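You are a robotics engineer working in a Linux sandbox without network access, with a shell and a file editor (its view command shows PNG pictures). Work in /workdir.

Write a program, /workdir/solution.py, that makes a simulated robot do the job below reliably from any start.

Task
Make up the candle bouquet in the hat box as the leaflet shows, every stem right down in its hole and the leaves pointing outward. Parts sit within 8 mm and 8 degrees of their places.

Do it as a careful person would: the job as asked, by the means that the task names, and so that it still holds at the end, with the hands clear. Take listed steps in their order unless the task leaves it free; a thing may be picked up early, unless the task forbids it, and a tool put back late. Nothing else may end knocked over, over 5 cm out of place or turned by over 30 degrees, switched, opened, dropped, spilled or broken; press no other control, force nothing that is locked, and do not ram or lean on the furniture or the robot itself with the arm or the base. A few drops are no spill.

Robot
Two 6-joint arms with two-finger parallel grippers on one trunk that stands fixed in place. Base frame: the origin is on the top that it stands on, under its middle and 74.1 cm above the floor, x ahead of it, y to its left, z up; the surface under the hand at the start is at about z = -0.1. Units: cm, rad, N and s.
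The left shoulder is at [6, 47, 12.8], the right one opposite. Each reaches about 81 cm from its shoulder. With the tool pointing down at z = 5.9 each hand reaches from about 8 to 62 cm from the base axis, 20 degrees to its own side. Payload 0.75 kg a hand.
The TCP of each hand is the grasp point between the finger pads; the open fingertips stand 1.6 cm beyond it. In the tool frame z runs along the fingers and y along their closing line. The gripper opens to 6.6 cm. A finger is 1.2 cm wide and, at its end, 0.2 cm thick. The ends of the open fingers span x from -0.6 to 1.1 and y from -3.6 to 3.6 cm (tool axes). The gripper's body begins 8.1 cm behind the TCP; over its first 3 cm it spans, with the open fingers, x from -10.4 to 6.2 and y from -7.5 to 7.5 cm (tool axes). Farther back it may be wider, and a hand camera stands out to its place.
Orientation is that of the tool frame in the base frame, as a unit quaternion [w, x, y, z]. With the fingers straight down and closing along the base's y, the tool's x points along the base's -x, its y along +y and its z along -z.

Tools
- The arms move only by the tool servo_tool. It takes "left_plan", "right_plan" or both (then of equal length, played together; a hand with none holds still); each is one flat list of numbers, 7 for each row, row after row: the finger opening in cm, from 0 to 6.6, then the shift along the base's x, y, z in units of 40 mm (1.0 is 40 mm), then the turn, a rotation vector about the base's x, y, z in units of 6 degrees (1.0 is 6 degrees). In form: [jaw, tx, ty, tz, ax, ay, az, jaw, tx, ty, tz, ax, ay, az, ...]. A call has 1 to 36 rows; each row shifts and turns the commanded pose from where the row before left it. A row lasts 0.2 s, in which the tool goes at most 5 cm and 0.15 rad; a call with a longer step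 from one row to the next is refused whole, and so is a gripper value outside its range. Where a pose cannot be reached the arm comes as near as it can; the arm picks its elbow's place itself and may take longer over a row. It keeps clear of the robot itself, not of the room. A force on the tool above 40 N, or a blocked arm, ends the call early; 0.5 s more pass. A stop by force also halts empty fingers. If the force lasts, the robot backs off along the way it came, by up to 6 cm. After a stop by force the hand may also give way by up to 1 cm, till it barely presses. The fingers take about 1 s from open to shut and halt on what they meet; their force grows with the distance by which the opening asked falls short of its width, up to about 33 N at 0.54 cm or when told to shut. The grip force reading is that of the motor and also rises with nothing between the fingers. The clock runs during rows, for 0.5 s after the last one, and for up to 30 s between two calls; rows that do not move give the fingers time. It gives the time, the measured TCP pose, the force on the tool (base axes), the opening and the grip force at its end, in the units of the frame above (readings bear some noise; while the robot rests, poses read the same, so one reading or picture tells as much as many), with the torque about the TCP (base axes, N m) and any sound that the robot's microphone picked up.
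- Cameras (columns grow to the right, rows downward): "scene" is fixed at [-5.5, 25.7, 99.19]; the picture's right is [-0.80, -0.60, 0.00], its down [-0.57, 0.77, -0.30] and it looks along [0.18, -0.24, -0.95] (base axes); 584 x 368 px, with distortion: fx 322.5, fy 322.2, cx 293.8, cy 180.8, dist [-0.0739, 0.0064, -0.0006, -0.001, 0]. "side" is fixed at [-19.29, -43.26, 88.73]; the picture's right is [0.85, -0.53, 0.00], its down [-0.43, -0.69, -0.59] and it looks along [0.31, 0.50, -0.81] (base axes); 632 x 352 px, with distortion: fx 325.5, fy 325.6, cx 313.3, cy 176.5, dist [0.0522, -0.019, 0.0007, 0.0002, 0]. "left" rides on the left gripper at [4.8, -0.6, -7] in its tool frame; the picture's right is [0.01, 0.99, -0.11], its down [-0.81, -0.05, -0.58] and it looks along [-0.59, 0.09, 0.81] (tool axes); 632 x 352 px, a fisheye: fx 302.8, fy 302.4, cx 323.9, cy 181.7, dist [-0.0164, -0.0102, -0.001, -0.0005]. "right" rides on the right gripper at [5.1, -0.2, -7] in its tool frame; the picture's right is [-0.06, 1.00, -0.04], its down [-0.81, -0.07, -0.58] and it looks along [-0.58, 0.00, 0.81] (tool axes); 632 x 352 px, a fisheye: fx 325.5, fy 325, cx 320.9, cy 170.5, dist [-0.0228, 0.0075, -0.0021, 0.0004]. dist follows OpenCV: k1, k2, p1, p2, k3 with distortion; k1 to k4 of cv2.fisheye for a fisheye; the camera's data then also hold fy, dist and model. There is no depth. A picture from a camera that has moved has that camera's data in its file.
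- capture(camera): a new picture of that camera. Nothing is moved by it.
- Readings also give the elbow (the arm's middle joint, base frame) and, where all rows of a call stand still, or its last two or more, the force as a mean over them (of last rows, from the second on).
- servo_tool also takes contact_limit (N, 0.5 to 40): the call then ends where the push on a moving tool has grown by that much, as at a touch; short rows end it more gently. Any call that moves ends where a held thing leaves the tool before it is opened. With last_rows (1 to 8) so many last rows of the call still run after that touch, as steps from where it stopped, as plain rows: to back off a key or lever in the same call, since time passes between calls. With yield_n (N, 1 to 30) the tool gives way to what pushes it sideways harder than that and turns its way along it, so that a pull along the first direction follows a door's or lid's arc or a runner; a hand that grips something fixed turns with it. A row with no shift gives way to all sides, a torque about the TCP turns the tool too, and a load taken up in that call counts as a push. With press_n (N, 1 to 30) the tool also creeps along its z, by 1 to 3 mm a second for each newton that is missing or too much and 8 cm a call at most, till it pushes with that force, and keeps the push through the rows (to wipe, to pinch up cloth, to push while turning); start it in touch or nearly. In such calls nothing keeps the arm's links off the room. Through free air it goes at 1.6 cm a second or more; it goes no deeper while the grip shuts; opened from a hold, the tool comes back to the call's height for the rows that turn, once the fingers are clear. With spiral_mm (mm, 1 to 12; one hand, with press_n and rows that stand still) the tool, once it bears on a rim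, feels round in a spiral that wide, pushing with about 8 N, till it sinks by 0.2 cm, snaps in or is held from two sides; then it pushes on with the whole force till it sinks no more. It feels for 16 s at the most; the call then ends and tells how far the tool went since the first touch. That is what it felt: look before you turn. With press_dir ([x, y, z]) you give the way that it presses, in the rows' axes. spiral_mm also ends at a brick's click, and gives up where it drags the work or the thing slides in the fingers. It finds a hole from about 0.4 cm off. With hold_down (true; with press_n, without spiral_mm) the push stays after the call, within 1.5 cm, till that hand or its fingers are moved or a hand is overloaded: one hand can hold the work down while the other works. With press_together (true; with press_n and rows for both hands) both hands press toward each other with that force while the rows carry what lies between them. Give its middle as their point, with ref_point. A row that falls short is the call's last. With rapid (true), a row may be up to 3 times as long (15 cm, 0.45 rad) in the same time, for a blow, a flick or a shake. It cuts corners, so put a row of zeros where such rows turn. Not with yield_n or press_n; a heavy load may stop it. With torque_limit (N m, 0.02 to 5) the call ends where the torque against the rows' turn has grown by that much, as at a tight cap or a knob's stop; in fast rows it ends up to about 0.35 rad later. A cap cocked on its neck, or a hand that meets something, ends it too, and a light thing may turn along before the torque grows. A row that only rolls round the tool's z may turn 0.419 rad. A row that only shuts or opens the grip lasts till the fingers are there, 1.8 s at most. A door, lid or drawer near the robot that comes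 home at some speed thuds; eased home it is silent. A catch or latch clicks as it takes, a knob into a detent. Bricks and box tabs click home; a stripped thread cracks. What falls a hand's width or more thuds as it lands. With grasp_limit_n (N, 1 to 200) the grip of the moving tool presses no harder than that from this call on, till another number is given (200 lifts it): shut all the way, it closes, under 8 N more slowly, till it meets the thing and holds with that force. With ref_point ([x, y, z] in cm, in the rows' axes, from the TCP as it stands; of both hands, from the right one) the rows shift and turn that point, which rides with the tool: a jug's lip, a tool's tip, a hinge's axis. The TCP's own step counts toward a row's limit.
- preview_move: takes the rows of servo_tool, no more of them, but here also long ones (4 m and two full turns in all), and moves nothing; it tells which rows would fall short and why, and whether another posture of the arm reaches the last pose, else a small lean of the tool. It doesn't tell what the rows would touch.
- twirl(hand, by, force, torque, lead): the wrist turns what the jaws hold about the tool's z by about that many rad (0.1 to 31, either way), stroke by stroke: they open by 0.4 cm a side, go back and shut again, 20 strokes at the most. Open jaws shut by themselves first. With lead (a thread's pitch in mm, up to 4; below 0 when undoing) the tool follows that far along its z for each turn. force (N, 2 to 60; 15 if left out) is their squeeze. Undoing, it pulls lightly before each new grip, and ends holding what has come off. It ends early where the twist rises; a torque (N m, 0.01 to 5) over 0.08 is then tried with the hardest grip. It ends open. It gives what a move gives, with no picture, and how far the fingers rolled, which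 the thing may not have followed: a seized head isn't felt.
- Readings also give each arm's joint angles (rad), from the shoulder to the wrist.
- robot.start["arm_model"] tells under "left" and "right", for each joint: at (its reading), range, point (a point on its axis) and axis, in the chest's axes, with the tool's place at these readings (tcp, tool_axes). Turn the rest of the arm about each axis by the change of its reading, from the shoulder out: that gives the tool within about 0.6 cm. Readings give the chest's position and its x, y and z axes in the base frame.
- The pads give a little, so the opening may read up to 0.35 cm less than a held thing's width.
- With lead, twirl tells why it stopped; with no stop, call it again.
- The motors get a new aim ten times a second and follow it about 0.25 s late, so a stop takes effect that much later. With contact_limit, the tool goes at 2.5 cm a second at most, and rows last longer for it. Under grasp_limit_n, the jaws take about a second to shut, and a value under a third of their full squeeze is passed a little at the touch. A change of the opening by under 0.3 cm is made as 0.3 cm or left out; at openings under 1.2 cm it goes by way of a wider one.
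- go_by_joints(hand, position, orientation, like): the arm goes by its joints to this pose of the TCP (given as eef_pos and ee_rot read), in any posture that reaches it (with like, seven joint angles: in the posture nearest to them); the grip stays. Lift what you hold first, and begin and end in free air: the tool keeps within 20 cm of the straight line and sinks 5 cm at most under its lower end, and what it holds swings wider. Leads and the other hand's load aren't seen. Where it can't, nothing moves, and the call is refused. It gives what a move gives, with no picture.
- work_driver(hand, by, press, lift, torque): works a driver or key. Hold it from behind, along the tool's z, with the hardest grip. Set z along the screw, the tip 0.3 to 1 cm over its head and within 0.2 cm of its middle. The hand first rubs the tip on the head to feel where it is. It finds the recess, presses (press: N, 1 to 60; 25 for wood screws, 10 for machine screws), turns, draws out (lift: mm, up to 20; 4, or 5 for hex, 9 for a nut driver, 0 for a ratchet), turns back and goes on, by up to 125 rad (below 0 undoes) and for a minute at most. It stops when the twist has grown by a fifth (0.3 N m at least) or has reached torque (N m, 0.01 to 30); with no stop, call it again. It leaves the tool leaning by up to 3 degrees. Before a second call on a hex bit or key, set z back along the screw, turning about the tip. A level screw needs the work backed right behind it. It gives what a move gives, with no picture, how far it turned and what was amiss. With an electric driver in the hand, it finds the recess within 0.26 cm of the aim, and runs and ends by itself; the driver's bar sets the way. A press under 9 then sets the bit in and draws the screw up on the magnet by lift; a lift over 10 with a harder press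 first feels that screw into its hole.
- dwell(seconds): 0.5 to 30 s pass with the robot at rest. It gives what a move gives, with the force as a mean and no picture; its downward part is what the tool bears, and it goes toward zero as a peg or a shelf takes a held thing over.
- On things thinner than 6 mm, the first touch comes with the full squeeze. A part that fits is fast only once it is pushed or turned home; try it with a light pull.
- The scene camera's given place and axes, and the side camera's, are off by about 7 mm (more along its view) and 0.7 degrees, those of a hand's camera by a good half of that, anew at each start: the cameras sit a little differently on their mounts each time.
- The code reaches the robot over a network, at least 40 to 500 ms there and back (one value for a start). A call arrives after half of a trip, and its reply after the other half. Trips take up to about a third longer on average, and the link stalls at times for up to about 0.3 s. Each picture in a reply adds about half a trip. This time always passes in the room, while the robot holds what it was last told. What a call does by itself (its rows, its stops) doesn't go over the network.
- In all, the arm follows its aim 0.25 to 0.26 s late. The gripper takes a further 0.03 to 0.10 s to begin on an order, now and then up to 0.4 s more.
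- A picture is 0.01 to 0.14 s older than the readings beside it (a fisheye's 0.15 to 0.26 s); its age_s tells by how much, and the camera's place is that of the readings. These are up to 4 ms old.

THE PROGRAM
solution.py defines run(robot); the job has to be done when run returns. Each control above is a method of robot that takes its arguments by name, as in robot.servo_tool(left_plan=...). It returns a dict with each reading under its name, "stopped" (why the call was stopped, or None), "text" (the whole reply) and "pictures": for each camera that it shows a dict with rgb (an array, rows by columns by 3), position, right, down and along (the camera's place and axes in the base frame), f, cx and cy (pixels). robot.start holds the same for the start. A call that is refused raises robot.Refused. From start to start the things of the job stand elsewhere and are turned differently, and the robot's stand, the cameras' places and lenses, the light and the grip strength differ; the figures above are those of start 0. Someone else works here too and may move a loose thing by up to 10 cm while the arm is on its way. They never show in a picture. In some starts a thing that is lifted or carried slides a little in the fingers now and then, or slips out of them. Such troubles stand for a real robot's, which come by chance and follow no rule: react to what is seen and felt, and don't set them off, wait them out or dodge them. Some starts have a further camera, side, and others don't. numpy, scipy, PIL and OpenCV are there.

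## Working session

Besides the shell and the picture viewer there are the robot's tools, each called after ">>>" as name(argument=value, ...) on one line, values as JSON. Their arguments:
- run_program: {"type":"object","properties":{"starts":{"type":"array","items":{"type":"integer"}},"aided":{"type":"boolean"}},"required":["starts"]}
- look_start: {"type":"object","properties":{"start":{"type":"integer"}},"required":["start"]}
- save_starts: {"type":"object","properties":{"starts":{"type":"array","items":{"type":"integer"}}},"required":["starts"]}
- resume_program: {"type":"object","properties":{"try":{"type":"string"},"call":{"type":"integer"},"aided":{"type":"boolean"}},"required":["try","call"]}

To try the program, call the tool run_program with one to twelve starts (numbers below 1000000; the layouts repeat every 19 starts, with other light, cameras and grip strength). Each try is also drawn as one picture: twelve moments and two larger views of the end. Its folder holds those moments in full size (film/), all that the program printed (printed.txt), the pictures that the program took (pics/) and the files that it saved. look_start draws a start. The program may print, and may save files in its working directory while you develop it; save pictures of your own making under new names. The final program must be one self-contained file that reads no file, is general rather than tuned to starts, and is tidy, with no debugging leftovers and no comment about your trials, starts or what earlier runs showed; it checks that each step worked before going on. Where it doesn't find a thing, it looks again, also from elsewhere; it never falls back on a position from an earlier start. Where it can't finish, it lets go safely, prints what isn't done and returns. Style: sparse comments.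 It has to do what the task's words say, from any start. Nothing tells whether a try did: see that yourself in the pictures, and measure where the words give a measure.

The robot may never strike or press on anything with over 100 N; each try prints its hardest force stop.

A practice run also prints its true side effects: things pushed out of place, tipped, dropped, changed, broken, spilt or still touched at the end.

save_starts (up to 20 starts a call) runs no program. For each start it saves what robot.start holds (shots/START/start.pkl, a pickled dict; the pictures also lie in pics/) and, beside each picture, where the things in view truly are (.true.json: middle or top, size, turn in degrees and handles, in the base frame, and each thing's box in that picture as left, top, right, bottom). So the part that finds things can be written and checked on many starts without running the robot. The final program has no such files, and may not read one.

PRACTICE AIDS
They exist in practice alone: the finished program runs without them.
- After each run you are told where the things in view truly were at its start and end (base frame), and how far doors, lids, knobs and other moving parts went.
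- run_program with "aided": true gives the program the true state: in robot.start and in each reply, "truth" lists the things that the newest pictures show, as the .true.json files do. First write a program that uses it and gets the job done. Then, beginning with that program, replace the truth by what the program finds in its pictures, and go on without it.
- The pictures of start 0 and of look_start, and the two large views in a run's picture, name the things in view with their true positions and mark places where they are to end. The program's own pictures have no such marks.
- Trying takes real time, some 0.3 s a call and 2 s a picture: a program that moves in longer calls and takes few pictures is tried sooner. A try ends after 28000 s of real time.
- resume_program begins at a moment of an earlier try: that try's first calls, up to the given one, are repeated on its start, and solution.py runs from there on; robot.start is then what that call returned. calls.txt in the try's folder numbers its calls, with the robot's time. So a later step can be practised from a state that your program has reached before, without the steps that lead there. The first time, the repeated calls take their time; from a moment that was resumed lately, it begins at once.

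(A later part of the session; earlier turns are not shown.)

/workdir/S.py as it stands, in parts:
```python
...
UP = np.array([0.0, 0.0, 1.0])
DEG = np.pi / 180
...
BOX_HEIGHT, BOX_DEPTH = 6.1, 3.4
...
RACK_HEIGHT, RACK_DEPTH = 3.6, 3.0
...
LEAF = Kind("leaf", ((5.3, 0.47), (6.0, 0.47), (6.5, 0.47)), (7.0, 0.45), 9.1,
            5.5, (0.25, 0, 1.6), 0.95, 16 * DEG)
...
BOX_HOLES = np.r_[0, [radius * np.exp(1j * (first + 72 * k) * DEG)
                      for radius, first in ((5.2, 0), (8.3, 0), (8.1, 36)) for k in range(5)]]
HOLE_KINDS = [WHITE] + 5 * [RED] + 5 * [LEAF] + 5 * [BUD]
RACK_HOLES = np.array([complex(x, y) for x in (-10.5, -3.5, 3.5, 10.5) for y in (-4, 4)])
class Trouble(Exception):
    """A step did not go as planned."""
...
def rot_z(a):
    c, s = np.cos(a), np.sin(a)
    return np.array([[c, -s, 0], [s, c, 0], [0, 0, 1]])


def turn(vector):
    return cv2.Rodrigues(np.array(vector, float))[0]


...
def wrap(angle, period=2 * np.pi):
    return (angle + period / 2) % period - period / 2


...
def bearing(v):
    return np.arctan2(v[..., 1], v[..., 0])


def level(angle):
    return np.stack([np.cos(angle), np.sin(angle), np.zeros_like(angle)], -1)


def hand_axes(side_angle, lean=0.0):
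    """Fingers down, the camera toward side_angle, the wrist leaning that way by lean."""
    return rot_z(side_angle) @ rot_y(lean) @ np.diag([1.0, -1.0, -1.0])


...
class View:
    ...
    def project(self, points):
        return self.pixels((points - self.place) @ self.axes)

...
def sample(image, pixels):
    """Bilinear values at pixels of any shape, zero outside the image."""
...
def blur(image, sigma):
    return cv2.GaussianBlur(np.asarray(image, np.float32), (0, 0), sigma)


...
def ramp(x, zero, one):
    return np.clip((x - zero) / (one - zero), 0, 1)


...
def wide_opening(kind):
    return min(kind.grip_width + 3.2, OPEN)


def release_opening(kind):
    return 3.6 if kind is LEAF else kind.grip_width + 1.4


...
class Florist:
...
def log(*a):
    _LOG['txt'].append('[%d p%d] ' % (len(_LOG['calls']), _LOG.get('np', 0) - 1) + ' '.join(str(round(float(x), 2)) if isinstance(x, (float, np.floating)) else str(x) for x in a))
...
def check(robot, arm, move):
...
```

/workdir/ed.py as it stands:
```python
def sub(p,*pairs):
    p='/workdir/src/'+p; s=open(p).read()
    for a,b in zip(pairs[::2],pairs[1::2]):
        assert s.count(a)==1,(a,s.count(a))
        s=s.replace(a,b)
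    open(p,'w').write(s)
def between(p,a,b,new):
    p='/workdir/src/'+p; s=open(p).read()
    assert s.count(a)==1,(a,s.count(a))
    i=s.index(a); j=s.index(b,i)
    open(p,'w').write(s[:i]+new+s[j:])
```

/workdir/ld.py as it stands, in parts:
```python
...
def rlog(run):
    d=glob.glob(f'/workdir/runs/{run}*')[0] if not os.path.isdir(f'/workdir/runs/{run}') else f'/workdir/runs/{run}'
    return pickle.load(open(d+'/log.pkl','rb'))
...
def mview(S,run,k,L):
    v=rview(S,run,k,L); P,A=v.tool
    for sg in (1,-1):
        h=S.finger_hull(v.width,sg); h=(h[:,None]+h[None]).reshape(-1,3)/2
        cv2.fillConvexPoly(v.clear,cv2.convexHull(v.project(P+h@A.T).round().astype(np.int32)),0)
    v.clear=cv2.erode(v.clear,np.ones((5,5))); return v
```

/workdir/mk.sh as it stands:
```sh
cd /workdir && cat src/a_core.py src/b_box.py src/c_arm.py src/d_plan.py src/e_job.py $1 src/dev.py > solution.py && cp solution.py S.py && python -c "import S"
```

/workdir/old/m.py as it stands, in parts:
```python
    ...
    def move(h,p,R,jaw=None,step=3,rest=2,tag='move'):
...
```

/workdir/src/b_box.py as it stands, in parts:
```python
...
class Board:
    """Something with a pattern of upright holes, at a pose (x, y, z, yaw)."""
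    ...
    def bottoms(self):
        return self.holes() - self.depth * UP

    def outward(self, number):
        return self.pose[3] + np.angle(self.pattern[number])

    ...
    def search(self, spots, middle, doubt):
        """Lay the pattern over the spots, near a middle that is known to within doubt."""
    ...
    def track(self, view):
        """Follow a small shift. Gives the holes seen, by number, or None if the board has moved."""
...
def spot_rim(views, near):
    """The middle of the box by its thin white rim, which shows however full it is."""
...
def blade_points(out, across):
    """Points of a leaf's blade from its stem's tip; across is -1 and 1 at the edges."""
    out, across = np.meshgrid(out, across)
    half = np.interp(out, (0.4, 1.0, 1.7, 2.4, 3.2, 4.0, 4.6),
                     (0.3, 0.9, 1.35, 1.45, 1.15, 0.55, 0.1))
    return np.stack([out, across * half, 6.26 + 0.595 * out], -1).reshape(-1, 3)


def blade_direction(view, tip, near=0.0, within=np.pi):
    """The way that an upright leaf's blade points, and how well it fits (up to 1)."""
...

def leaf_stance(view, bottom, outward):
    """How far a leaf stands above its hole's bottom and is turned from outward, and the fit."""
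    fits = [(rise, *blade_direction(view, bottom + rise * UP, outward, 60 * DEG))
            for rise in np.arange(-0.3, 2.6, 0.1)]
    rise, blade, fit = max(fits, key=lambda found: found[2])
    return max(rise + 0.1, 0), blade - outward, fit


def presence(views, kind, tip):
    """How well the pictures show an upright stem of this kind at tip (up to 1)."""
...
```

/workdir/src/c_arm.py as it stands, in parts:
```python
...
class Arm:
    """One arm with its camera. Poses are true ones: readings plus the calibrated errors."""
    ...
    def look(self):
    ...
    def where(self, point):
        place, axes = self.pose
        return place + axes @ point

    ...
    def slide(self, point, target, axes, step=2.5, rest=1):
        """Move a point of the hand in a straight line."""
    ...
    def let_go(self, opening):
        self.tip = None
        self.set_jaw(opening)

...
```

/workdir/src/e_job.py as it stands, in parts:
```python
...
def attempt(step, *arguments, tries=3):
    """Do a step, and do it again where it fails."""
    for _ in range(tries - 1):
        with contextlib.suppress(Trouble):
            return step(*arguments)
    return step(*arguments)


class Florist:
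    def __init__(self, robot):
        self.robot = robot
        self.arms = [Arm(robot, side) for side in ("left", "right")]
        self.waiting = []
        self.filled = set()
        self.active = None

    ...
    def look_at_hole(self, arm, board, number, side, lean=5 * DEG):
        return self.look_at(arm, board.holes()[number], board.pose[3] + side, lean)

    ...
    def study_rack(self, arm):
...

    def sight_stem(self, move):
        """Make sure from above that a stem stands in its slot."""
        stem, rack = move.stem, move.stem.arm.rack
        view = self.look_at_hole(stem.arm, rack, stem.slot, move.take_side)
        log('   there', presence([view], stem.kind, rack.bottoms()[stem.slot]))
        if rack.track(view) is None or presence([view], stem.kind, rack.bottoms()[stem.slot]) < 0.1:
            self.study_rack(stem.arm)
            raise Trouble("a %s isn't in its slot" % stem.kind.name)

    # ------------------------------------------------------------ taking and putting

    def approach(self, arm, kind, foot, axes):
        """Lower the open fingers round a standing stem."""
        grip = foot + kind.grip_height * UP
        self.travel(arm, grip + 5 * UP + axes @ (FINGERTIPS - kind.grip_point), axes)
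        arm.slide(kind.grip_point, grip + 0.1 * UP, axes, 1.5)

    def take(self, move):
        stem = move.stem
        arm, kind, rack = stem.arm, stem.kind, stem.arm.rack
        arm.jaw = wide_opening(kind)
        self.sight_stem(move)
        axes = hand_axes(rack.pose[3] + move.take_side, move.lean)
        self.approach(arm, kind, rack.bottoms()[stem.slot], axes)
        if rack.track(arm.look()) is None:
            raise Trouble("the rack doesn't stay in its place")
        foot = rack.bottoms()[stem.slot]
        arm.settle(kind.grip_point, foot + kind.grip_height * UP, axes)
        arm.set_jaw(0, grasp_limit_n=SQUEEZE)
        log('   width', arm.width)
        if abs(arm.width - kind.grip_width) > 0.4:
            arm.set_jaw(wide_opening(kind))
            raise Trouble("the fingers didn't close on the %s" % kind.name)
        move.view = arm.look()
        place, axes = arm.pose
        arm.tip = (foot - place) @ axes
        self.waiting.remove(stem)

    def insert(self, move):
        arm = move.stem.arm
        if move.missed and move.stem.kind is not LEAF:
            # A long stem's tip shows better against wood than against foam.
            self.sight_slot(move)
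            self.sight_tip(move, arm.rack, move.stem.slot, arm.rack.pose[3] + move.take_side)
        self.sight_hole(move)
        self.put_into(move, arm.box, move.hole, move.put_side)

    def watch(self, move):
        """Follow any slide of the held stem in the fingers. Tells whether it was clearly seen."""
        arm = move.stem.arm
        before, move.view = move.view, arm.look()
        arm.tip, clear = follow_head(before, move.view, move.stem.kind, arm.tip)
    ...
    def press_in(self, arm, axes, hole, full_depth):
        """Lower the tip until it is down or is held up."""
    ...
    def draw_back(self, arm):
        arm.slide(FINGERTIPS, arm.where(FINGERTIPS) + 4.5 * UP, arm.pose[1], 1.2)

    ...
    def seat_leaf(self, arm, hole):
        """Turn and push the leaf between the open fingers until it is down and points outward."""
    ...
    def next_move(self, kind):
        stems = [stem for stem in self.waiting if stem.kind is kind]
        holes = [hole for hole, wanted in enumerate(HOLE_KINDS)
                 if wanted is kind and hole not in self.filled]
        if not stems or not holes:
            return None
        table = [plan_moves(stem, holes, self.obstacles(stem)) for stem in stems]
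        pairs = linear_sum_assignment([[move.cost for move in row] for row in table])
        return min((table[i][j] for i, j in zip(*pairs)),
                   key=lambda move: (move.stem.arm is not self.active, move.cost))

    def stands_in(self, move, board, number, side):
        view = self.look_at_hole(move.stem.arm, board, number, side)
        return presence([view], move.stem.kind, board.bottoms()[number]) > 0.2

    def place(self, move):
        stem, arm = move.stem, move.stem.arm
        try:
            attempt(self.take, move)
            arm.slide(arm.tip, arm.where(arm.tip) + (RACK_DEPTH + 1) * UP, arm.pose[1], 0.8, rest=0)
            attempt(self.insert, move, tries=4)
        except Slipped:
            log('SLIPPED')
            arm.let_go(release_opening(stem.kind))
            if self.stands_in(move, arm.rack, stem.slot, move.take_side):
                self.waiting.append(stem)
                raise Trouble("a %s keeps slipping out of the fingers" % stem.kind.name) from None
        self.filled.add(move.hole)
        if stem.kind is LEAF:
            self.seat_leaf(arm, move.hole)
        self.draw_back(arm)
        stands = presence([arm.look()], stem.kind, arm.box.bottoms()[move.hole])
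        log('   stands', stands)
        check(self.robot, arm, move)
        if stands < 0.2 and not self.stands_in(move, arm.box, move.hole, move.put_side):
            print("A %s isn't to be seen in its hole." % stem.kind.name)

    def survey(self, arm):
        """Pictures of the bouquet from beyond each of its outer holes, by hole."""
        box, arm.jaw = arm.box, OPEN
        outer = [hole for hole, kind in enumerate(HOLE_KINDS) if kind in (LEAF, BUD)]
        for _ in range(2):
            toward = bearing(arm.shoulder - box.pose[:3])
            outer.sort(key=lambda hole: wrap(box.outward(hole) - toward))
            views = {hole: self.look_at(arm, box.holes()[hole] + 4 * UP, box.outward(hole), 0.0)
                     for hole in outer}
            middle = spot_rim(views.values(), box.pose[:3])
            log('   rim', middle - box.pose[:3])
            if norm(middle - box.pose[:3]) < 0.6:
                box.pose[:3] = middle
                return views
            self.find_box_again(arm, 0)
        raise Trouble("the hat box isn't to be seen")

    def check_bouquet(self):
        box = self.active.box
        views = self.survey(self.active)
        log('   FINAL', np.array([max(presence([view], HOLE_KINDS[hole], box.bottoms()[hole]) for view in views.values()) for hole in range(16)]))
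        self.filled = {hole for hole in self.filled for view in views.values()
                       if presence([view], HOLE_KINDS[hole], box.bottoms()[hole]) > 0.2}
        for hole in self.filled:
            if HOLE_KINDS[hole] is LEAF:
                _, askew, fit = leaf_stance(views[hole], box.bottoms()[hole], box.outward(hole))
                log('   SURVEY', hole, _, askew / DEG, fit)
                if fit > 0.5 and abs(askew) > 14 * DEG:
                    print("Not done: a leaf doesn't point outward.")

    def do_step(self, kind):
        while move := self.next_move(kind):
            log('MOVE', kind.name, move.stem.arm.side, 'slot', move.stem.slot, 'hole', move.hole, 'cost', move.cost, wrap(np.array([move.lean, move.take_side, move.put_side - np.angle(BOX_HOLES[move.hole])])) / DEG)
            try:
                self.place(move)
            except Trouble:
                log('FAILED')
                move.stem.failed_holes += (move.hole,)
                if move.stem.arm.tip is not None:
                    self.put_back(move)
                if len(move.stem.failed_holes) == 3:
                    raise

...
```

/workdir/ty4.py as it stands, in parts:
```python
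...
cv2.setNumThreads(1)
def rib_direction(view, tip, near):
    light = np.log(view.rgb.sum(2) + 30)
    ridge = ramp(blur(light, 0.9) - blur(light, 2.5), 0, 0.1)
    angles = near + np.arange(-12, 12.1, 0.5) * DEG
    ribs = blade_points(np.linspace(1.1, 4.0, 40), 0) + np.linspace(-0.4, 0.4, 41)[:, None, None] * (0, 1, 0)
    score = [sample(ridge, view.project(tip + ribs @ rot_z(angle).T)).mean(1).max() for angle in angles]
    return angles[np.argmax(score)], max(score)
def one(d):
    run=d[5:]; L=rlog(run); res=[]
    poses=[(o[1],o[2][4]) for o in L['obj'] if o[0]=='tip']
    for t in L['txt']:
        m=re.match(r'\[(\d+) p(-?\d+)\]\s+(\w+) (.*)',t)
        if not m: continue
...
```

```bash
cd /workdir && python - <<'E'
from ed import *
sub('src/b_box.py',
'''def leaf_stance(view, bottom, outward):''',
'''def rib_direction(view, tip, near):
    """The same, more exactly, by the pale midrib, however the leaf leans in its hole."""
    light = np.log(view.rgb.sum(2) + 30)
    ridge = ramp(blur(light, 0.9) - blur(light, 2.5), 0, 0.1)
    angles = near + np.arange(-12, 12.1, 0.5) * DEG
    leans = np.linspace(-0.4, 0.4, 41)[:, None, None] * (0, 1, 0)
    ribs = blade_points(np.linspace(1.1, 4.0, 40), 0) + leans
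    return max(angles, key=lambda angle:
               sample(ridge, view.project(tip + ribs @ rot_z(angle).T)).mean(1).max())


def leaf_stance(view, bottom, outward):''',
'''    return max(rise + 0.1, 0), blade - outward, fit''',
'''    return max(rise + 0.1, 0), rib_direction(view, bottom + rise * UP, blade) - outward, fit''')
between('src/e_job.py','    def sight_stem(self, move):','    # ------------------------------------------------------------ taking and putting',
'''    def sight_stem(self, move):
        """Make sure from above that a stem stands in its slot as it stood."""
        stem, rack = move.stem, move.stem.arm.rack
        view = self.look_at_hole(stem.arm, rack, stem.slot, move.take_side)
        log('   there', presence([view], stem.kind, rack.bottoms()[stem.slot]))
        if rack.track(view) is None or presence([view], stem.kind, rack.bottoms()[stem.slot]) < 0.1:
            self.study_rack(stem.arm)
            raise Trouble("a %s isn't in its slot" % stem.kind.name)
        if stem.kind is LEAF:
            blade, fit = blade_direction(view, rack.bottoms()[stem.slot])
            log('   points', wrap(blade - rack.pose[3] - stem.blade) / DEG, fit)
            if fit > 0.35 and abs(wrap(blade - rack.pose[3] - stem.blade)) > 12 * DEG:
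                stem.blade = blade - rack.pose[3]
                raise Trouble("a leaf keeps turning in its slot")

''')
sub('src/e_job.py',
'''        arm.tip = (foot - place) @ axes
        self.waiting.remove(stem)
''',
'''        arm.tip = (foot - place) @ axes
        self.waiting.remove(stem)

    def pull_out(self, stem):
        """A stem that wedges in its slot lifts the rack: set that down again and let go."""
        arm = stem.arm
        foot, axes = arm.where(arm.tip), arm.pose[1]
        arm.slide(arm.tip, foot + (RACK_DEPTH + 1) * UP, axes, 0.8, rest=0)
        log('   pull', arm.force)
        if arm.force[2] < -6.3:
            self.press_in(arm, axes, foot + RACK_DEPTH * UP, RACK_DEPTH)
            arm.let_go(wide_opening(stem.kind))
            self.waiting.append(stem)
            self.draw_back(arm)
            raise Trouble("a %s sticks in its slot" % stem.kind.name)
''')
between('src/e_job.py','    def place(self, move):','    def survey(self, arm):',
'''    def find_slipped(self, move):
        """Tells whether a stem that has left the fingers stands in its hole."""
        stem, arm = move.stem, move.stem.arm
        log('SLIPPED')
        arm.let_go(release_opening(stem.kind))
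        attempt(self.sight_slot, move)
        if self.stands_in(move, arm.rack, stem.slot, move.take_side):
            self.waiting.append(stem)
            raise Trouble("a %s keeps slipping out of the fingers" % stem.kind.name)
        return self.stands_in(move, arm.box, move.hole, move.put_side)

    def place(self, move):
        arm, kind = move.stem.arm, move.stem.kind
        try:
            self.take(move)
            self.pull_out(move.stem)
            attempt(self.insert, move, tries=4)
        except Slipped:
            if not self.find_slipped(move):
                print("A %s has fallen out of the fingers." % kind.name)
                self.given_up.add(move.hole)
                return
            axes = hand_axes(arm.box.pose[3] + move.put_side, move.lean)
            self.approach(arm, kind, arm.box.bottoms()[move.hole], axes)
        self.filled.add(move.hole)
        if kind is LEAF:
            self.seat_leaf(arm, move.hole)
        self.draw_back(arm)
        stands = presence([arm.look()], kind, arm.box.bottoms()[move.hole])
        log('   stands', stands)
        check(self.robot, arm, move)
        if stands < 0.2 and not self.stands_in(move, arm.box, move.hole, move.put_side):
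            print("A %s isn't to be seen in its hole." % kind.name)

''')
between('src/e_job.py','    def check_bouquet(self):','    def do_step(self, kind):',
'''    def check_bouquet(self):
        box = self.active.box
        views = self.survey(self.active)
        log('   FINAL', np.array([max(presence([view], HOLE_KINDS[hole], box.bottoms()[hole]) for view in views.values()) for hole in range(16)]))
        for hole in sorted(self.filled):
            kind, bottom = HOLE_KINDS[hole], box.bottoms()[hole]
            if kind is LEAF:
                rise, askew, fit = leaf_stance(views[hole], bottom, box.outward(hole))
                log('   SURVEY', hole, rise, askew / DEG, fit)
                if fit > 0.5 and (abs(askew) > 10 * DEG or rise > 1):
                    print("Not done: a leaf isn't right down and pointing outward.")
            else:
                fit = max(presence([view], kind, bottom) for view in views.values())
            if fit < 0.25:
                self.filled.remove(hole)

''')
sub('src/e_job.py',
'''        self.filled = set()
''','''        self.filled, self.given_up = set(), set()
''',
'''if wanted is kind and hole not in self.filled]''','''if wanted is kind and hole not in self.filled | self.given_up]''',
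'''if len(move.stem.failed_holes) == 3:''','''if len(move.stem.failed_holes) == 6:''')
E
sh mk.sh; cat > ty5.py <<'E'
from ty3 import *
from multiprocessing import Pool
cv2.setNumThreads(1)
def one(d):
    run=d[5:]; L=rlog(run); res=[]; pts=[]
    side={r[0]:r[1] for r in L['views']}
    racks={o[2][0]:o[2][3] for o in L['obj'] if o[0]=='cal'}
    pose=[o[2][4] for o in L['obj'] if o[0]=='tip'][-1]
    for t in L['txt']:
        m=re.match(r'\[(\d+) p(-?\d+)\]\s+(\w+) (.*)',t)
        if m and m[3]=='MOVE' and m[4][0]=='l':
            k=int(m[2])+1; v=mview(S,run,k,L); r=S.Board(RACK_HOLES,RACK_DEPTH,None,racks[v.side]); slot=int(re.search(r'slot (\d)',t)[1])
            b,f=blade_direction(v,r.bottoms()[slot]); a=[float(x) for x in re.search(r'\[([^\]]*)\]$',t)[1].split()]
            pts.append((wrap(b-r.pose[3]-(a[1]-a[2])*DEG)/DEG,f))
    if not any('SURVEY' in t for t in L['txt']): return [],pts
    vs=[mview(S,run,r[0],L) for r in L['views'][-10:]]
    b=S.Board(BOX_HOLES,BOX_DEPTH,None,pose); b.pose[:3]=spot_rim(vs,b.pose[:3])
    for h in range(6,11):
        v=min(vs,key=lambda v:abs(wrap(bearing(v.place-b.pose[:3])-b.outward(h))))
        rise,a,fit=leaf_stance(v,b.bottoms()[h],b.outward(h)); res.append((rise,a/DEG,fit))
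    return res,pts
if __name__=='__main__':
    ds=[d for p in sys.argv[1:] for d in sorted(glob.glob(f'runs/{p}_*')) if '025_start1998' not in d]
    R=Pool(2).map(one,ds); A=np.array(sum([r[0] for r in R],[])); P=np.array(sum([r[1] for r in R],[]))
    print(len(A),np.percentile(A[:,0],[50,99,100]),np.percentile(abs(A[:,1]),[50,90,99,100]),np.percentile(A[:,2],[0,1,50]))
    print(len(P),np.percentile(abs(P[:,0]),[50,90,99,100]),np.percentile(P[:,1],[0,1,50]))
E
python ty5.py 020 024 025
```

```text
165 [0.  1.  1.3] [2.5  5.5  7.54 9.  ] [0.38 0.42 0.71]
175 [1.   2.5  4.13 5.  ] [0.42 0.5  0.71]Traceback (most recent call last):
  File "<stdin>", line 2, in <module>
  File "/workdir/ed.py", line 2, in sub
    p='/workdir/src/'+p; s=open(p).read()
                           ~~~~^^^
FileNotFoundError: [Errno 2] No such file or directory: '/workdir/src/src/b_box.py'
```

```bash
cd /workdir && python - <<'E'
from ed import *
sub('b_box.py',
'''def leaf_stance(view, bottom, outward):''',
'''def rib_direction(view, tip, near):
    """The way that a leaf's pale midrib points, however the leaf leans in its hole."""
    light = np.log(view.rgb.sum(2) + 30)
    ridge = ramp(blur(light, 0.9) - blur(light, 2.5), 0, 0.1)
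    angles = near + np.arange(-12, 12.1, 0.5) * DEG
    leans = np.linspace(-0.4, 0.4, 41)[:, None, None] * (0, 1, 0)
    ribs = blade_points(np.linspace(1.1, 4.0, 40), 0) + leans
    return max(angles, key=lambda angle:
               sample(ridge, view.project(tip + ribs @ rot_z(angle).T)).mean(1).max())


def leaf_stance(view, bottom, outward):''',
'''    return max(rise + 0.1, 0), blade - outward, fit''',
'''    return max(rise + 0.1, 0), rib_direction(view, bottom + rise * UP, blade) - outward, fit''')
between('e_job.py','    def sight_stem(self, move):','    # ------------------------------------------------------------ taking and putting',
'''    def sight_stem(self, move):
        """Make sure from above that a stem stands in its slot as it stood."""
        stem, rack = move.stem, move.stem.arm.rack
        view = self.look_at_hole(stem.arm, rack, stem.slot, move.take_side)
        log('   there', presence([view], stem.kind, rack.bottoms()[stem.slot]))
        if rack.track(view) is None or presence([view], stem.kind, rack.bottoms()[stem.slot]) < 0.1:
            self.study_rack(stem.arm)
            raise Trouble("a %s isn't in its slot" % stem.kind.name)
        if stem.kind is LEAF:
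            blade, fit = blade_direction(view, rack.bottoms()[stem.slot])
            log('   points', wrap(blade - rack.pose[3] - stem.blade) / DEG, fit)
            if fit > 0.35 and abs(wrap(blade - rack.pose[3] - stem.blade)) > 12 * DEG:
                stem.blade = blade - rack.pose[3]
                raise Trouble("a leaf keeps turning in its slot")

''')
sub('e_job.py',
'''        arm.tip = (foot - place) @ axes
        self.waiting.remove(stem)
''',
'''        arm.tip = (foot - place) @ axes
        self.waiting.remove(stem)

    def pull_out(self, stem):
        """Lift a stem clear. If it wedges and lifts the rack, set that down again and let go."""
        arm = stem.arm
        foot, axes = arm.where(arm.tip), arm.pose[1]
        arm.slide(arm.tip, foot + (RACK_DEPTH + 1) * UP, axes, 0.8, rest=0)
        log('   pull', arm.force)
        if arm.force[2] < -6.3:
            self.press_in(arm, axes, foot + RACK_DEPTH * UP, RACK_DEPTH)
            arm.let_go(wide_opening(stem.kind))
            self.waiting.append(stem)
            self.draw_back(arm)
            raise Trouble("a %s sticks in its slot" % stem.kind.name)
''')
between('e_job.py','    def place(self, move):','    def survey(self, arm):',
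'''    def find_slipped(self, move):
        """Tells whether a stem that has left the fingers stands in its hole."""
        stem, arm = move.stem, move.stem.arm
        log('SLIPPED')
        arm.let_go(release_opening(stem.kind))
        attempt(self.sight_slot, move)
        if self.stands_in(move, arm.rack, stem.slot, move.take_side):
            self.waiting.append(stem)
            raise Trouble("a %s keeps slipping out of the fingers" % stem.kind.name)
        return self.stands_in(move, arm.box, move.hole, move.put_side)

    def place(self, move):
        arm, kind = move.stem.arm, move.stem.kind
        try:
            self.take(move)
            self.pull_out(move.stem)
            attempt(self.insert, move, tries=4)
        except Slipped:
            if not self.find_slipped(move):
                print("A %s has fallen out of the fingers." % kind.name)
                self.given_up.add(move.hole)
                return
            axes = hand_axes(arm.box.pose[3] + move.put_side, move.lean)
            self.approach(arm, kind, arm.box.bottoms()[move.hole], axes)
        self.filled.add(move.hole)
        if kind is LEAF:
            self.seat_leaf(arm, move.hole)
        self.draw_back(arm)
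        stands = presence([arm.look()], kind, arm.box.bottoms()[move.hole])
        log('   stands', stands)
        check(self.robot, arm, move)
        if stands < 0.2 and not self.stands_in(move, arm.box, move.hole, move.put_side):
            print("A %s isn't to be seen in its hole." % kind.name)

''')
between('e_job.py','    def check_bouquet(self):','    def do_step(self, kind):',
'''    def check_bouquet(self):
        box = self.active.box
        views = self.survey(self.active)
        log('   FINAL', np.array([max(presence([view], HOLE_KINDS[hole], box.bottoms()[hole]) for view in views.values()) for hole in range(16)]))
        for hole in sorted(self.filled):
            kind, bottom = HOLE_KINDS[hole], box.bottoms()[hole]
            if kind is LEAF:
                _, askew, fit = leaf_stance(views[hole], bottom, box.outward(hole))
                log('   SURVEY', hole, _, askew / DEG, fit)
                if fit > 0.5 and abs(askew) > 10 * DEG:
                    print("Not done: a leaf doesn't point outward.")
            else:
                fit = max(presence([view], kind, bottom) for view in views.values())
            if fit < 0.25:
                self.filled.remove(hole)

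''')
sub('e_job.py',
'''        self.filled = set()
''','''        self.filled, self.given_up = set(), set()
''',
'''if wanted is kind and hole not in self.filled]''','''if wanted is kind and hole not in self.filled | self.given_up]''',
'''if len(move.stem.failed_holes) == 3:''','''if len(move.stem.failed_holes) == 6:''')
E
sh mk.sh; python ty5.py 020 024 025; sed -n '/def sight_stem/,/def insert/p' src/e_job.py | head -30; grep -n "def " src/e_job.py | sed -n 18,40p
```

```text
165 [0.  1.  1.3] [1.5  3.   4.86 5.5 ] [0.38 0.42 0.71]
175 [1.   2.5  4.13 5.  ] [0.42 0.5  0.71]
    def sight_stem(self, move):
        """Make sure from above that a stem stands in its slot as it stood."""
        stem, rack = move.stem, move.stem.arm.rack
        view = self.look_at_hole(stem.arm, rack, stem.slot, move.take_side)
        log('   there', presence([view], stem.kind, rack.bottoms()[stem.slot]))
        if rack.track(view) is None or presence([view], stem.kind, rack.bottoms()[stem.slot]) < 0.1:
            self.study_rack(stem.arm)
            raise Trouble("a %s isn't in its slot" % stem.kind.name)
        if stem.kind is LEAF:
            blade, fit = blade_direction(view, rack.bottoms()[stem.slot])
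            log('   points', wrap(blade - rack.pose[3] - stem.blade) / DEG, fit)
            if fit > 0.35 and abs(wrap(blade - rack.pose[3] - stem.blade)) > 12 * DEG:
                stem.blade = blade - rack.pose[3]
                raise Trouble("a leaf keeps turning in its slot")

    # ------------------------------------------------------------ taking and putting

    def approach(self, arm, kind, foot, axes):
        """Lower the open fingers round a standing stem."""
        grip = foot + kind.grip_height * UP
        self.travel(arm, grip + 5 * UP + axes @ (FINGERTIPS - kind.grip_point), axes)
        arm.slide(kind.grip_point, grip + 0.1 * UP, axes, 1.5)

    def take(self, move):
        stem = move.stem
        arm, kind, rack = stem.arm, stem.kind, stem.arm.rack
        arm.jaw = wide_opening(kind)
        self.sight_stem(move)
        axes = hand_axes(rack.pose[3] + move.take_side, move.lean)
        self.approach(arm, kind, rack.bottoms()[stem.slot], axes)
194:    def sight_stem(self, move):
211:    def approach(self, arm, kind, foot, axes):
217:    def take(self, move):
238:    def pull_out(self, stem):
251:    def insert(self, move):
260:    def watch(self, move):
267:    def sight_tip(self, move, board, number, side):
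289:    def put_into(self, move, board, number, side):
316:    def press_in(self, arm, axes, hole, full_depth):
328:    def draw_back(self, arm):
331:    def put_back(self, move):
345:    def seat_leaf(self, arm, hole):
363:    def obstacles(self, stem):
374:    def next_move(self, kind):
385:    def stands_in(self, move, board, number, side):
389:    def find_slipped(self, move):
400:    def place(self, move):
423:    def survey(self, arm):
440:    def check_bouquet(self):
456:    def do_step(self, kind):
469:    def work(self):
477:    def finish(self):
488:def run(robot):
```

```bash
cd /workdir && cat > src/chaos2.py <<'E'


_rng = np.random.default_rng(1)
_po, _pi, _tk = Florist.pull_out, Florist.press_in, Florist.take
def _pull(self, stem):
    arm = stem.arm
    dice = _rng.random() if not stem.failed_holes else 1
    if dice < 0.55:
        tilt = _rng.choice((-1, 1)) * _rng.uniform(4, 9) * DEG
        log('CHAOS jam', tilt / DEG)
        def slide(point, target, axes, step, rest):
            del arm.slide
            Arm.slide(arm, point, arm.where(point) + 0.5 * UP, turn(tilt * level(bearing(axes[:, 0]))) @ axes, step, rest=0)
            Arm.slide(arm, point, target, turn(tilt * level(bearing(axes[:, 0]))) @ axes, step, rest=0)
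        arm.slide = slide
    elif dice < 0.68:
        log('CHAOS slip in slot')
        arm.slide(arm.tip, arm.where(arm.tip) + 1.0 * UP, arm.pose[1], 0.8, rest=0)
        raise Slipped
    _po(self, stem)
def _press(self, arm, axes, hole, full):
    if full == BOX_DEPTH and _rng.random() < 0.25:
        _pi(self, arm, axes, hole, 2.2)
        if hole[2] - arm.where(arm.tip)[2] > 1.8:
            log('CHAOS slip in hole')
            raise Slipped
        return
    _pi(self, arm, axes, hole, full)
def _take(self, move):
    if not move.stem.failed_holes and _rng.random() < 0.15:
        d = np.r_[_rng.uniform(2, 6) * level(_rng.uniform(0, 7)), _rng.normal() * 0.15]
        log('CHAOS rack', d, move.stem.arm.rack.pose)
        move.stem.arm.rack.pose += d
    _tk(self, move)
Florist.pull_out, Florist.press_in, Florist.take = _pull, _press, _take
_init = Florist.__init__
def _init2(self, robot):
    global _rng
    _rng = np.random.default_rng(int(1000 * abs(robot.start['left_eef_pos'][0]))); _init(self, robot)
Florist.__init__ = _init2
E
sh mk.sh src/chaos2.py
```

```text
(no output)
```

>>> run_program(starts=[1998,3017,23], aided=true)

```text
start 1998: the program ran to its end; ended at 1346 s after 818 calls; force stops 0; side effects: none; picture: runs/026_start1998/film.png
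truly, at the start (base frame, cm): hat box middle [18.5, -6.0, 3.1], turned -89.0 degrees; wax leaf middle [-2.7, 27.0, 4.7], turned -169.0 degrees; wax leaf middle [-1.2, 19.1, 4.7], turned -169.0 degrees; wax leaf middle [4.1, 28.3, 4.7], turned -169.0 degrees; wax leaf middle [-0.5, -23.3, 4.7], turned 179.0 degrees; wax leaf middle [-0.6, -31.3, 4.7], turned 179.0 degrees; stem rosebud middle [7.6, 20.9, 5.7], turned 101.0 degrees; stem rosebud middle [13.1, 30.1, 5.7], turned 154.0 degrees; stem rosebud middle [8.6, -23.6, 5.7], turned 159.0 degrees; stem rosebud middle [8.6, -31.5, 5.7], turned -112.0 degrees; stem rosebud middle [15.6, -23.7, 5.7], turned -53.0 degrees; stem rose middle [14.7, 22.3, 6.8], turned 89.0 degrees; stem rose middle [20.0, 31.5, 6.8], turned 174.0 degrees; stem rose middle [21.3, 23.6, 6.8], turned -170.0 degrees; stem rose middle [15.4, -31.6, 6.8], turned -112.0 degrees; stem rose middle [22.4, -31.8, 6.8], turned -59.0 degrees
truly, at the end (base frame, cm): hat box middle [18.4, -5.9, 3.1], turned -89.0 degrees; wax leaf middle [21.3, 4.1, 6.9], turned 76.0 degrees; wax leaf middle [28.8, -5.8, 6.9], turned 0.0 degrees; wax leaf middle [9.9, 0.1, 6.9], turned 144.0 degrees; wax leaf middle [10.1, -12.1, 6.9], turned -145.0 degrees; wax leaf middle [21.7, -15.8, 6.9], turned -73.0 degrees; stem rosebud middle [15.7, 1.6, 7.9], turned 124.0 degrees; stem rosebud middle [24.9, -0.9, 7.9], turned -74.0 degrees; stem rosebud middle [15.9, -13.8, 7.9], turned -150.0 degrees; stem rosebud middle [10.2, -6.1, 7.9], turned 14.0 degrees; stem rosebud middle [25.1, -10.6, 7.9], turned 17.0 degrees; stem rose middle [14.1, -3.0, 9.0], turned 131.0 degrees; stem rose middle [23.7, -5.7, 9.0], turned -15.0 degrees; stem rose middle [20.0, -0.8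, 9.0], turned 118.0 degrees; stem rose middle [20.1, -11.0, 9.0], turned 91.0 degrees; stem rose middle [14.2, -8.9, 9.0], turned 22.0 degrees
Every stem is in its hole.

start 3017: the program ran to its end; ended at 1171 s after 732 calls; force stops 0; side effects: none; picture: runs/026_start3017/film.png
truly, at the start (base frame, cm): hat box middle [21.4, 3.4, 2.8], turned -80.0 degrees; wax leaf middle [-0.1, 28.9, 4.4], turned -165.0 degrees; wax leaf middle [1.9, 21.2, 4.4], turned -165.0 degrees; wax leaf middle [6.7, 30.7, 4.4], turned -165.0 degrees; wax leaf middle [3.4, -20.6, 4.4], turned -172.0 degrees; wax leaf middle [4.6, -28.5, 4.4], turned -172.0 degrees; stem rosebud middle [10.8, 23.6, 5.4], turned 105.0 degrees; stem rosebud middle [15.5, 33.1, 5.4], turned 158.0 degrees; stem rosebud middle [12.6, -19.4, 5.4], turned -114.0 degrees; stem rosebud middle [13.4, -27.2, 5.4], turned -125.0 degrees; stem rosebud middle [19.3, -18.4, 5.4], turned -50.0 degrees; stem rose middle [17.4, 25.3, 6.5], turned 75.0 degrees; stem rose middle [22.2, 34.9, 6.5], turned 158.0 degrees; stem rose middle [24.4, 26.9, 6.5], turned 174.0 degrees; stem rose middle [20.4, -26.2, 6.5], turned -103.0 degrees; stem rose middle [27.4, -25.4, 6.5], turned -50.0 degrees
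truly, at the end (base frame, cm): hat box middle [21.4, 3.4, 2.8], turned -80.0 degrees; wax leaf middle [22.9, 13.7, 6.6], turned 79.0 degrees; wax leaf middle [12.0, 7.8, 6.6], turned 157.0 degrees; wax leaf middle [26.3, -5.8, 6.6], turned -63.0 degrees; wax leaf middle [31.6, 5.3, 6.6], turned 10.0 degrees; wax leaf middle [14.2, -4.0, 6.6], turned -136.0 degrees; stem rosebud middle [17.7, 10.4, 7.6], turned 163.0 degrees; stem rosebud middle [27.0, 9.4, 7.6], turned -120.0 degrees; stem rosebud middle [13.4, 1.9, 7.6], turned 175.0 degrees; stem rosebud middle [20.4, -4.5, 7.6], turned 143.0 degrees; stem rosebud middle [28.8, -0.2, 7.6], turned 43.0 degrees; stem rose middle [26.7, 4.3, 8.7], turned -64.0 degrees; stem rose middle [16.7, 5.5, 8.7], turned 28.0 degrees; stem rose middle [22.1, 8.4, 8.7], turned 97.0 degrees; stem rose middle [17.7, -0.4, 8.7], turned -110.0 degrees; stem rose middle [23.8, -1.0, 8.7], turned 14.0 degrees
Every stem is in its hole.

start 23: the program ran to its end; ended at 612 s after 379 calls; force stops 0; side effects: none; picture: runs/026_start23/film.png
truly, at the start (base frame, cm): hat box middle [19.5, -5.0, 2.7], turned -86.0 degrees; wax leaf middle [7.2, 26.9, 4.3], turned 172.0 degrees; wax leaf middle [6.0, 19.0, 4.3], turned 171.0 degrees; wax leaf middle [14.1, 25.9, 4.3], turned 172.0 degrees; wax leaf middle [-0.2, -24.2, 4.3], turned 175.0 degrees; wax leaf middle [-0.9, -32.2, 4.3], turned 175.0 degrees; stem rosebud middle [14.9, 17.6, 5.3], turned 82.0 degrees; stem rosebud middle [23.1, 24.4, 5.3], turned 135.0 degrees; stem rosebud middle [8.9, -25.1, 5.3], turned -119.0 degrees; stem rosebud middle [8.1, -33.0, 5.3], turned -116.0 degrees; stem rosebud middle [15.9, -25.6, 5.3], turned -34.0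 degrees; stem rose middle [21.8, 16.5, 6.4], turned 81.0 degrees; stem rose middle [30.1, 23.6, 6.4], turned 135.0 degrees; stem rose middle [28.9, 15.5, 6.4], turned -172.0 degrees; stem rose middle [15.0, -33.5, 6.4], turned -90.0 degrees; stem rose middle [22.0, -34.4, 6.4], turned -44.0 degrees
truly, at the end (base frame, cm): hat box middle [19.4, -5.1, 2.7], turned -87.0 degrees; wax leaf middle [10.6, 0.5, 6.6], turned 149.0 degrees; wax leaf middle [11.3, -11.6, 6.6], turned -141.0 degrees; wax leaf middle [21.9, 5.0, 6.5], turned 78.0 degrees; wax leaf middle [23.1, -14.8, 6.5], turned -71.0 degrees; wax leaf middle [29.7, -4.4, 6.6], turned 6.0 degrees; stem rosebud middle [13.7, 17.9, 5.3], turned 82.0 degrees; stem rosebud middle [21.8, 24.9, 5.3], turned 134.0 degrees; stem rosebud middle [7.6, -24.9, 5.3], turned -117.0 degrees; stem rosebud middle [7.0, -32.8, 5.3], turned -109.0 degrees; stem rosebud middle [14.5, -25.5, 5.3], turned -32.0 degrees; stem rose middle [20.6, 16.9, 6.4], turned 82.0 degrees; stem rose middle [28.9, 23.9, 6.4], turned 134.0 degrees; stem rose middle [27.5, 16.0, 6.4], turned -172.0 degrees; stem rose middle [13.9, -33.3, 6.4], turned -91.0 degrees; stem rose middle [20.8, -34.1, 6.4], turned -48.0 degrees
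Stopped: the fingers didn't close on the white rose.
Not done: the bouquet lacks white rose, red rose, red rose, red rose, red rose, red rose, bud, bud, bud, bud, bud.
```

```bash
cd /workdir && for r in 1998 3017 23; do echo "== $r"; grep -h "MOVE\|CHAOS\|pull\|RETRY\|ODD" runs/026_start$r/log.txt | sed -E 's/^\[([0-9]+) p[0-9]+\] +/\1 /; s/MOVE (.)[a-z]* ?(rose)? (left|right) slot (.) hole ([0-9]+).*/\nM\1\3\4>\5/; s/CHAOS //; s/RETRY //; s/pull \[ *[-0-9.]+ +[-0-9.]+ +([-0-9.]+) *\]/F\1/' | tr '\n' ' ' | cut -c1-2600; echo; done; grep -n "MOVE white" -A22 runs/026_start23/log.txt | cut -c1-140 | head -70
```

```text
== 1998
59  Mlright1>9 68 F-3.9 80 slip in hole 94  Mlright0>10 104 jam 4.09 106 F-2.9 128  Mlleft0>8 138 jam 8.01 140 F-8.8 145 a leaf sticks in its slot 145  Mlleft0>7 158 a leaf isn't in its slot 158  Mlleft0>6 168 F-3.4 194  Mlleft1>8 204 slip in slot 211 a leaf keeps slipping out of the fingers 211  Mlleft1>7 221 F-3.4 234 slip in hole 256  Mlleft3>8 268 F-3.8 292  Mwright7>0 302 jam 7.92 304 F-3.3 318 a white rose doesn't go into its hole 355 a white rose doesn't go into its hole 379 a white rose doesn't go into its hole 406  Mrright6>4 416 jam -8.89 418 F-3.6 430 slip in hole 443  Mrright4>5 443 rack [ 5.73 -0.78  0.    0.12] [ 10.53 -27.35   3.13   0.03] 457 a red rose isn't in its slot 457  Mrright4>5 468 F-3.9 489  Mrleft6>2 499 jam -6.44 501 F-3.4 521  Mrleft4>3 521 rack [ 2.12 -1.41  0.   -0.05] [ 8.94 25.07  3.21  0.18] 534 a red rose isn't in its slot 534  Mrleft7>3 534 rack [-0.71  3.61  0.    0.15] [ 8.8  24.72  3.21  0.15] 546 a red rose isn't in its slot 546  Mrleft4>3 555 F-4.3 571  Mrleft7>1 582 F-4.2 598  Mbleft2>12 608 jam -4.13 610 F-3.5 622 slip in hole 635  Mbleft5>11 647 F-4.4 667  Mbright5>13 667 rack [ 0.56 -2.43  0.    0.09]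 [ 10.56 -27.32   3.13   0.03] 681 a bud isn't in its slot 681  Mbright5>15 691 F-3.6 710  Mbright3>13 710 rack [ 3.24 -0.21  0.   -0.06] [ 10.58 -27.37   3.13   0.03] 723 a bud isn't in its slot 723  Mbright3>14 733 F-3.3 750 slip in hole 763  Mbright2>13 774 jam -5.24 776 F-3.4 

== 3017
59  Mlright0>9 69 jam 4.44 71 F-3.5 89  Mlright1>10 99 jam -7.93 101 F-9. 106 a leaf sticks in its slot 106  Mlright1>8 119 a leaf isn't in its slot 119  Mlright1>6 129 F-3.2 141 slip in hole 173  Mlleft0>8 189 F-2.7 206  Mlleft3>10 217 F-3.8 231 slip in hole 245  Mlleft1>7 259 F-3.9 282  Mwright7>0 297 F-3.6 315  Mrright4>4 325 F-3.8 342  Mrright6>5 353 F-4.1 373  Mrleft6>2 384 jam 4.59 386 F-3.6 398 slip in hole 411  Mrleft4>1 421 jam -8.8 423 F-2.8 440 a red rose doesn't go into its hole 477 a red rose doesn't go into its hole 495 slip in hole 508  Mrleft7>3 519 F-2.8 535  Mbleft2>11 535 rack [ 1.74 -2.36  0.   -0.02] [12.85 27.84  2.98  0.25] 548 a bud isn't in its slot 548  Mbleft2>12 561 F-4. 578  Mbleft5>11 587 slip in slot 594 a bud keeps slipping out of the fingers 594  Mbleft5>11 604 F-3.5 622  Mbright3>13 633 F-4.1 648  Mbright2>14 662 F-3.8 679  Mbright5>15 688 jam 5.48 690 F-4. 

== 23
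59  Mlright1>9 67 jam -8.06 69 F-9.6 74 a leaf sticks in its slot 74  Mlright1>6 87 a leaf isn't in its slot 87  Mlright1>10 96 F-3.3 113  Mlright0>6 124 jam -8.28 126 F-4. 144  Mlleft3>7 156 F-4.1 169 slip in hole 185  Mlleft1>8 196 jam -6.04 198 F-9. 203 a leaf sticks in its slot 203  Mlleft0>8 216 a leaf isn't in its slot 216  Mlleft0>9 227 F-4.3 254  Mlleft1>8 266 F-3.6 286  Mwright7>0 296 slip in slot 303 a white rose keeps slipping out of the fingers 303  Mwright7>0 314 F-3.9 326 slip in hole 332 a white rose keeps slipping out of the fingers 332  Mwright7>0 341 the fingers didn't close on the white rose 341  Mwright7>0 354 the fingers didn't close on the white rose 354  Mwright7>0 365 the fingers didn't close on the white rose 365  Mwright7>0 377 the fingers didn't close on the white rose 

206:[286 p90] MOVE white rose right slot 7 hole 0 cost 0.0 [   6. -120. -105.]
207-[290 p91]    there 0.6
208-[290 p91]    track 2 [3 7] [-0.17  0.17] 0.29
209-[294 p92]    track 1 [7] [ 0.03 -0.01] 0.04
210-[294 p92]       settle [-0.05 -0.01 -0.1 ] 0.13
211-[295 p92]    width 3.74
212-[296 p93] CHAOS slip in slot
213-[297 p93] SLIPPED
214-[301 p94]    track 2 [3 7] [-0.07 -0.11] 0.15
215-[303 p95] RETRY a white rose keeps slipping out of the fingers
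216-[303 p95] FAILED
217:[303 p95] MOVE white rose right slot 7 hole 0 cost 5.0 [   6. -120. -105.]
218-[305 p96]    there 0.6
219-[305 p96]    track 2 [3 7] [0.02 0.09] 0.13
220-[309 p97]    track 1 [7] [0.03 0.03] 0.05
221-[309 p97]       settle [0.08 0.02 0.3 ] 0.14
222-[310 p97]       settle [0.09 0.06 0.27] 0.16
223-[311 p97]       settle [0.07 0.04 0.13] 0.24
224-[312 p97]    width 3.71
225-[314 p98]    pull [ 0.4  1.8 -3.9]
226-[317 p99]    track 9 [13  3  4 12  0  2  5  1 15] [-0.01 -0.06] 0.1
227-[317 p99]    rim 0.0 0.06
228-[320 p100]    head [ 0.   -0.    0.02] [-0.    0.    0.02  0.  ] 0.86 0.86 0
229-[320 p100]    track 5 [13  3  0  1 15] [-0.02  0.01] 0.04
230-[320 p100]    tip 0.3 [ 0.    0.01 -0.  ] [333.26  44.19]
231-[321 p100]       settle [ 0.17  0.04 -0.18] 0.4
232-[322 p100]       settle [ 0.01 -0.05 -0.07] 0.49
233-[323 p100]    in 0.6 [ 0.15  0.02 -0.51] [-0.3  1.   2.6]
234-[324 p100]    in 1.2 [ 0.03 -0.17 -1.38] [2.6 1.7 2.6]
235-[325 p100]    in 2.0 [-0.02 -0.12 -1.96] [1.5 0.3 3. ]
236-[326 p100]    in 2.2 [-0.03 -0.11 -2.34] [ 0.6 -0.6  2.6]
237-[326 p100] CHAOS slip in hole
238-[326 p100] SLIPPED
239-[330 p101]    track 2 [3 7] [-0.05 -0.04] 0.07
--
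242:[332 p102] MOVE white rose right slot 7 hole 0 cost 10.0 [   6. -120. -105.]
243-[334 p103]    there 0.6
244-[334 p103]    track 2 [3 7] [0.02 0.03] 0.05
245-[338 p104]    track 1 [7] [-0.01 -0.01] 0.02
246-[338 p104]       settle [-0.15 -0.09 -0.24] 0.51
247-[339 p104]       settle [-0.08 -0.01  0.01] 0.5
248-[340 p104]    width 0.0
249-[341 p104] RETRY the fingers didn't close on the white rose
250-[341 p104] FAILED
251:[341 p104] MOVE white rose right slot 7 hole 0 cost 15.0 [   6. -120. -105.]
252-[344 p105]    there 0.6
253-[344 p105]    track 2 [3 7] [-0.03 -0.04] 0.07
254-[348 p106]    track 1 [7] [0.05 0.02] 0.05
255-[348 p106]       settle [ 0.1   0.04 -0.19] 0.26
256-[349 p106]       settle [0.15 0.05 0.13] 0.24
257-[350 p106]       settle [ 0.12 -0.    0.25] 0.24
258-[351 p106]       settle [ 0.12 -0.07  0.08] 0.35
259-[352 p106]       settle [0.05 0.01 0.07] 0.41
260-[353 p106]    width 0.0
261-[354 p106] RETRY the fingers didn't close on the white rose
262-[354 p106] FAILED
263:[354 p106] MOVE white rose right slot 7 hole 0 cost 20.0 [   6. -120. -105.]
264-[357 p107]    there 0.6
265-[357 p107]    track 2 [3 7] [-0.03 -0.07] 0.09
266-[361 p108]    track 1 [7] [0.   0.08] 0.08
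267-[361 p108]       settle [-0.07 -0.02 -0.22] 0.64
268-[362 p108]       settle [-0.01 -0.1  -0.1 ] 0.71
269-[363 p108]       settle [0.05 0.01 0.18] 0.54
270-[364 p108]    width 0.0
271-[365 p108] RETRY the fingers didn't close on the white rose
272-[365 p108] FAILED
273:[365 p108] MOVE white rose right slot 7 hole 0 cost 25.0 [   6. -120. -105.]
274-[368 p109]    there 0.6
275-[368 p109]    track 2 [3 7] [-0.06 -0.05] 0.1
276-[372 p110]    track 1 [7] [0.08 0.07] 0.11
```

```bash
cd /workdir && grep -n "MOVE white" -A85 runs/026_start1998/log.txt | grep "tip\|head\|depth\|RETRY\|width" | cut -c1-130; grep -n "jam -8.8$" -A65 runs/026_start3017/log.txt | grep "tip\|head\|depth\|RETRY\|width" | cut -c1-130
```

```text
209-[301 p93]    width 3.8
214-[310 p96]    head [-0.    0.   -0.04] [ 0.03 -0.04 -0.05 -0.02] 0.61 0.57 0
216-[310 p96]    tip none
217-[314 p97]    head [ 0.   -0.    0.01] [-0.01  0.    0.01  0.  ] 0.89 0.89 0
219-[314 p97]    tip none
222-[317 p98]    head [-0.03  0.   -0.31] [ 0.15  0.   -0.33  0.09] 0.81 0.45 1
223-[317 p98]    depth -0.26 False
224-[318 p98] RETRY a white rose doesn't go into its hole
227-[335 p105]    head [ 0.01 -0.    0.11] [-0.07 -0.01  0.12 -0.07] 0.91 0.8 1
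229-[335 p105]    tip none
230-[339 p106]    head [-0.    0.   -0.01] [-0.    0.   -0.01 -0.  ] 0.96 0.95 1
232-[339 p106]    tip 0.19 [ 0.05 -0.46 -0.02] [284.87  60.63]
235-[345 p108]    head [ 0.   -0.    0.01] [-0.   -0.01  0.01  0.01] 0.93 0.93 1
237-[345 p108]    tip none
238-[349 p109]    head [ 0.   -0.    0.01] [-0.01  0.    0.01 -0.01] 0.9 0.9 1
240-[349 p109]    tip none
245-[354 p110]    head [-0.03  0.   -0.3 ] [ 0.15  0.01 -0.32  0.14] 0.79 0.37 1
246-[354 p110]    depth -0.42 False
247-[355 p110] RETRY a white rose doesn't go into its hole
249-[361 p112]    head [ 0.01 -0.    0.12] [-0.07 -0.01  0.13 -0.07] 0.91 0.78 1
251-[361 p112]    tip 0.18 [-0.05  0.53 -0.  ] [300.27  61.37]
252-[365 p113]    head [-0.  0. -0.] [-0.   -0.   -0.   -0.01] 0.96 0.96 1
254-[365 p113]    tip 0.19 [ 0.06 -0.54 -0.02] [283.65  61.38]
257-[371 p115]    head [-0.    0.   -0.01] [-0.01 -0.   -0.01 -0.01] 0.94 0.93 1
259-[371 p115]    tip none
260-[375 p116]    head [ 0.   -0.    0.01] [-0.01  0.    0.01 -0.01] 0.92 0.92 1
262-[375 p116]    tip none
265-[378 p117]    head [-0.02  0.   -0.24] [ 0.11  0.01 -0.26  0.09] 0.8 0.46 1
266-[378 p117]    depth -0.4 False
267-[379 p117] RETRY a white rose doesn't go into its hole
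269-[385 p119]    head [ 0.01 -0.    0.08] [-0.09 -0.03  0.09 -0.1 ] 0.86 0.76 0
271-[385 p119]    tip 0.46 [ 0.15  0.55 -0.03] [300.42  59.47]
272-[389 p120]    head [ 0. -0.  0.] [-0.    0.    0.   -0.01] 0.96 0.96 1
274-[389 p120]    tip 0.44 [ 0.19  0.55 -0.03] [300.43  58.94]
277-[395 p122]    head [-0.   -0.   -0.01] [ 0.    0.   -0.01 -0.  ] 0.95 0.95 1
279-[395 p122]    tip 0.32 [ 0.03  0.03 -0.01] [300.88  58.45]
287-[403 p123]    head [-0.01 -0.   -0.05] [ 0.01  0.   -0.05  0.01] 0.95 0.92 1
288-[403 p123]    depth 3.34 False
314-[429 p121]    head [-0.05 -0.   -0.44] [ 0.04 -0.03 -0.45 -0.1 ] 0.33 0.1 0
316-[429 p121]    tip none
317-[433 p122]    head [0.   0.   0.03] [-0.05  0.    0.04 -0.05] 0.88 0.86 0
319-[433 p122]    tip none
325-[439 p123]    head [-0.   -0.   -0.03] [ 0.02  0.   -0.03  0.03] 0.92 0.91 1
326-[439 p123]    depth 0.11 False
327-[440 p123] RETRY a red rose doesn't go into its hole
330-[457 p130]    head [0.02 0.   0.2 ] [-0.1  -0.    0.21 -0.01] 0.74 0.61 0
332-[457 p130]    tip none
333-[461 p131]    head [-0.   -0.   -0.02] [ 0.01  0.01 -0.02  0.  ] 0.92 0.92 1
335-[461 p131]    tip none
338-[467 p133]    head [-0.02 -0.   -0.16] [ 0.04  0.   -0.17 -0.08] 0.68 0.57 0
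340-[467 p133]    tip none
341-[471 p134]    head [0.   0.   0.02] [-0.04  0.    0.03 -0.04] 0.91 0.9 1
343-[471 p134]    tip none
348-[476 p135]    head [-0.   -0.   -0.02] [ 0.01 -0.   -0.02  0.01] 0.93 0.93 1
349-[476 p135]    depth 0.12 False
350-[477 p135] RETRY a red rose doesn't go into its hole
352-[483 p137]    head [-0.03 -0.   -0.29] [-0.13  0.01 -0.28 -0.01] 0.49 -0.06 1
354-[483 p137]    tip 0.39 [-0.41 -0.19  0.04] [275.87  65.59]
357-[489 p139]    head [-0.01  0.   -0.15] [ 0.06 -0.   -0.16 -0.01] 0.62 0.5 0
359-[489 p139]    tip 0.28 [-0.01  0.    0.  ] [275.92  65.75]
```

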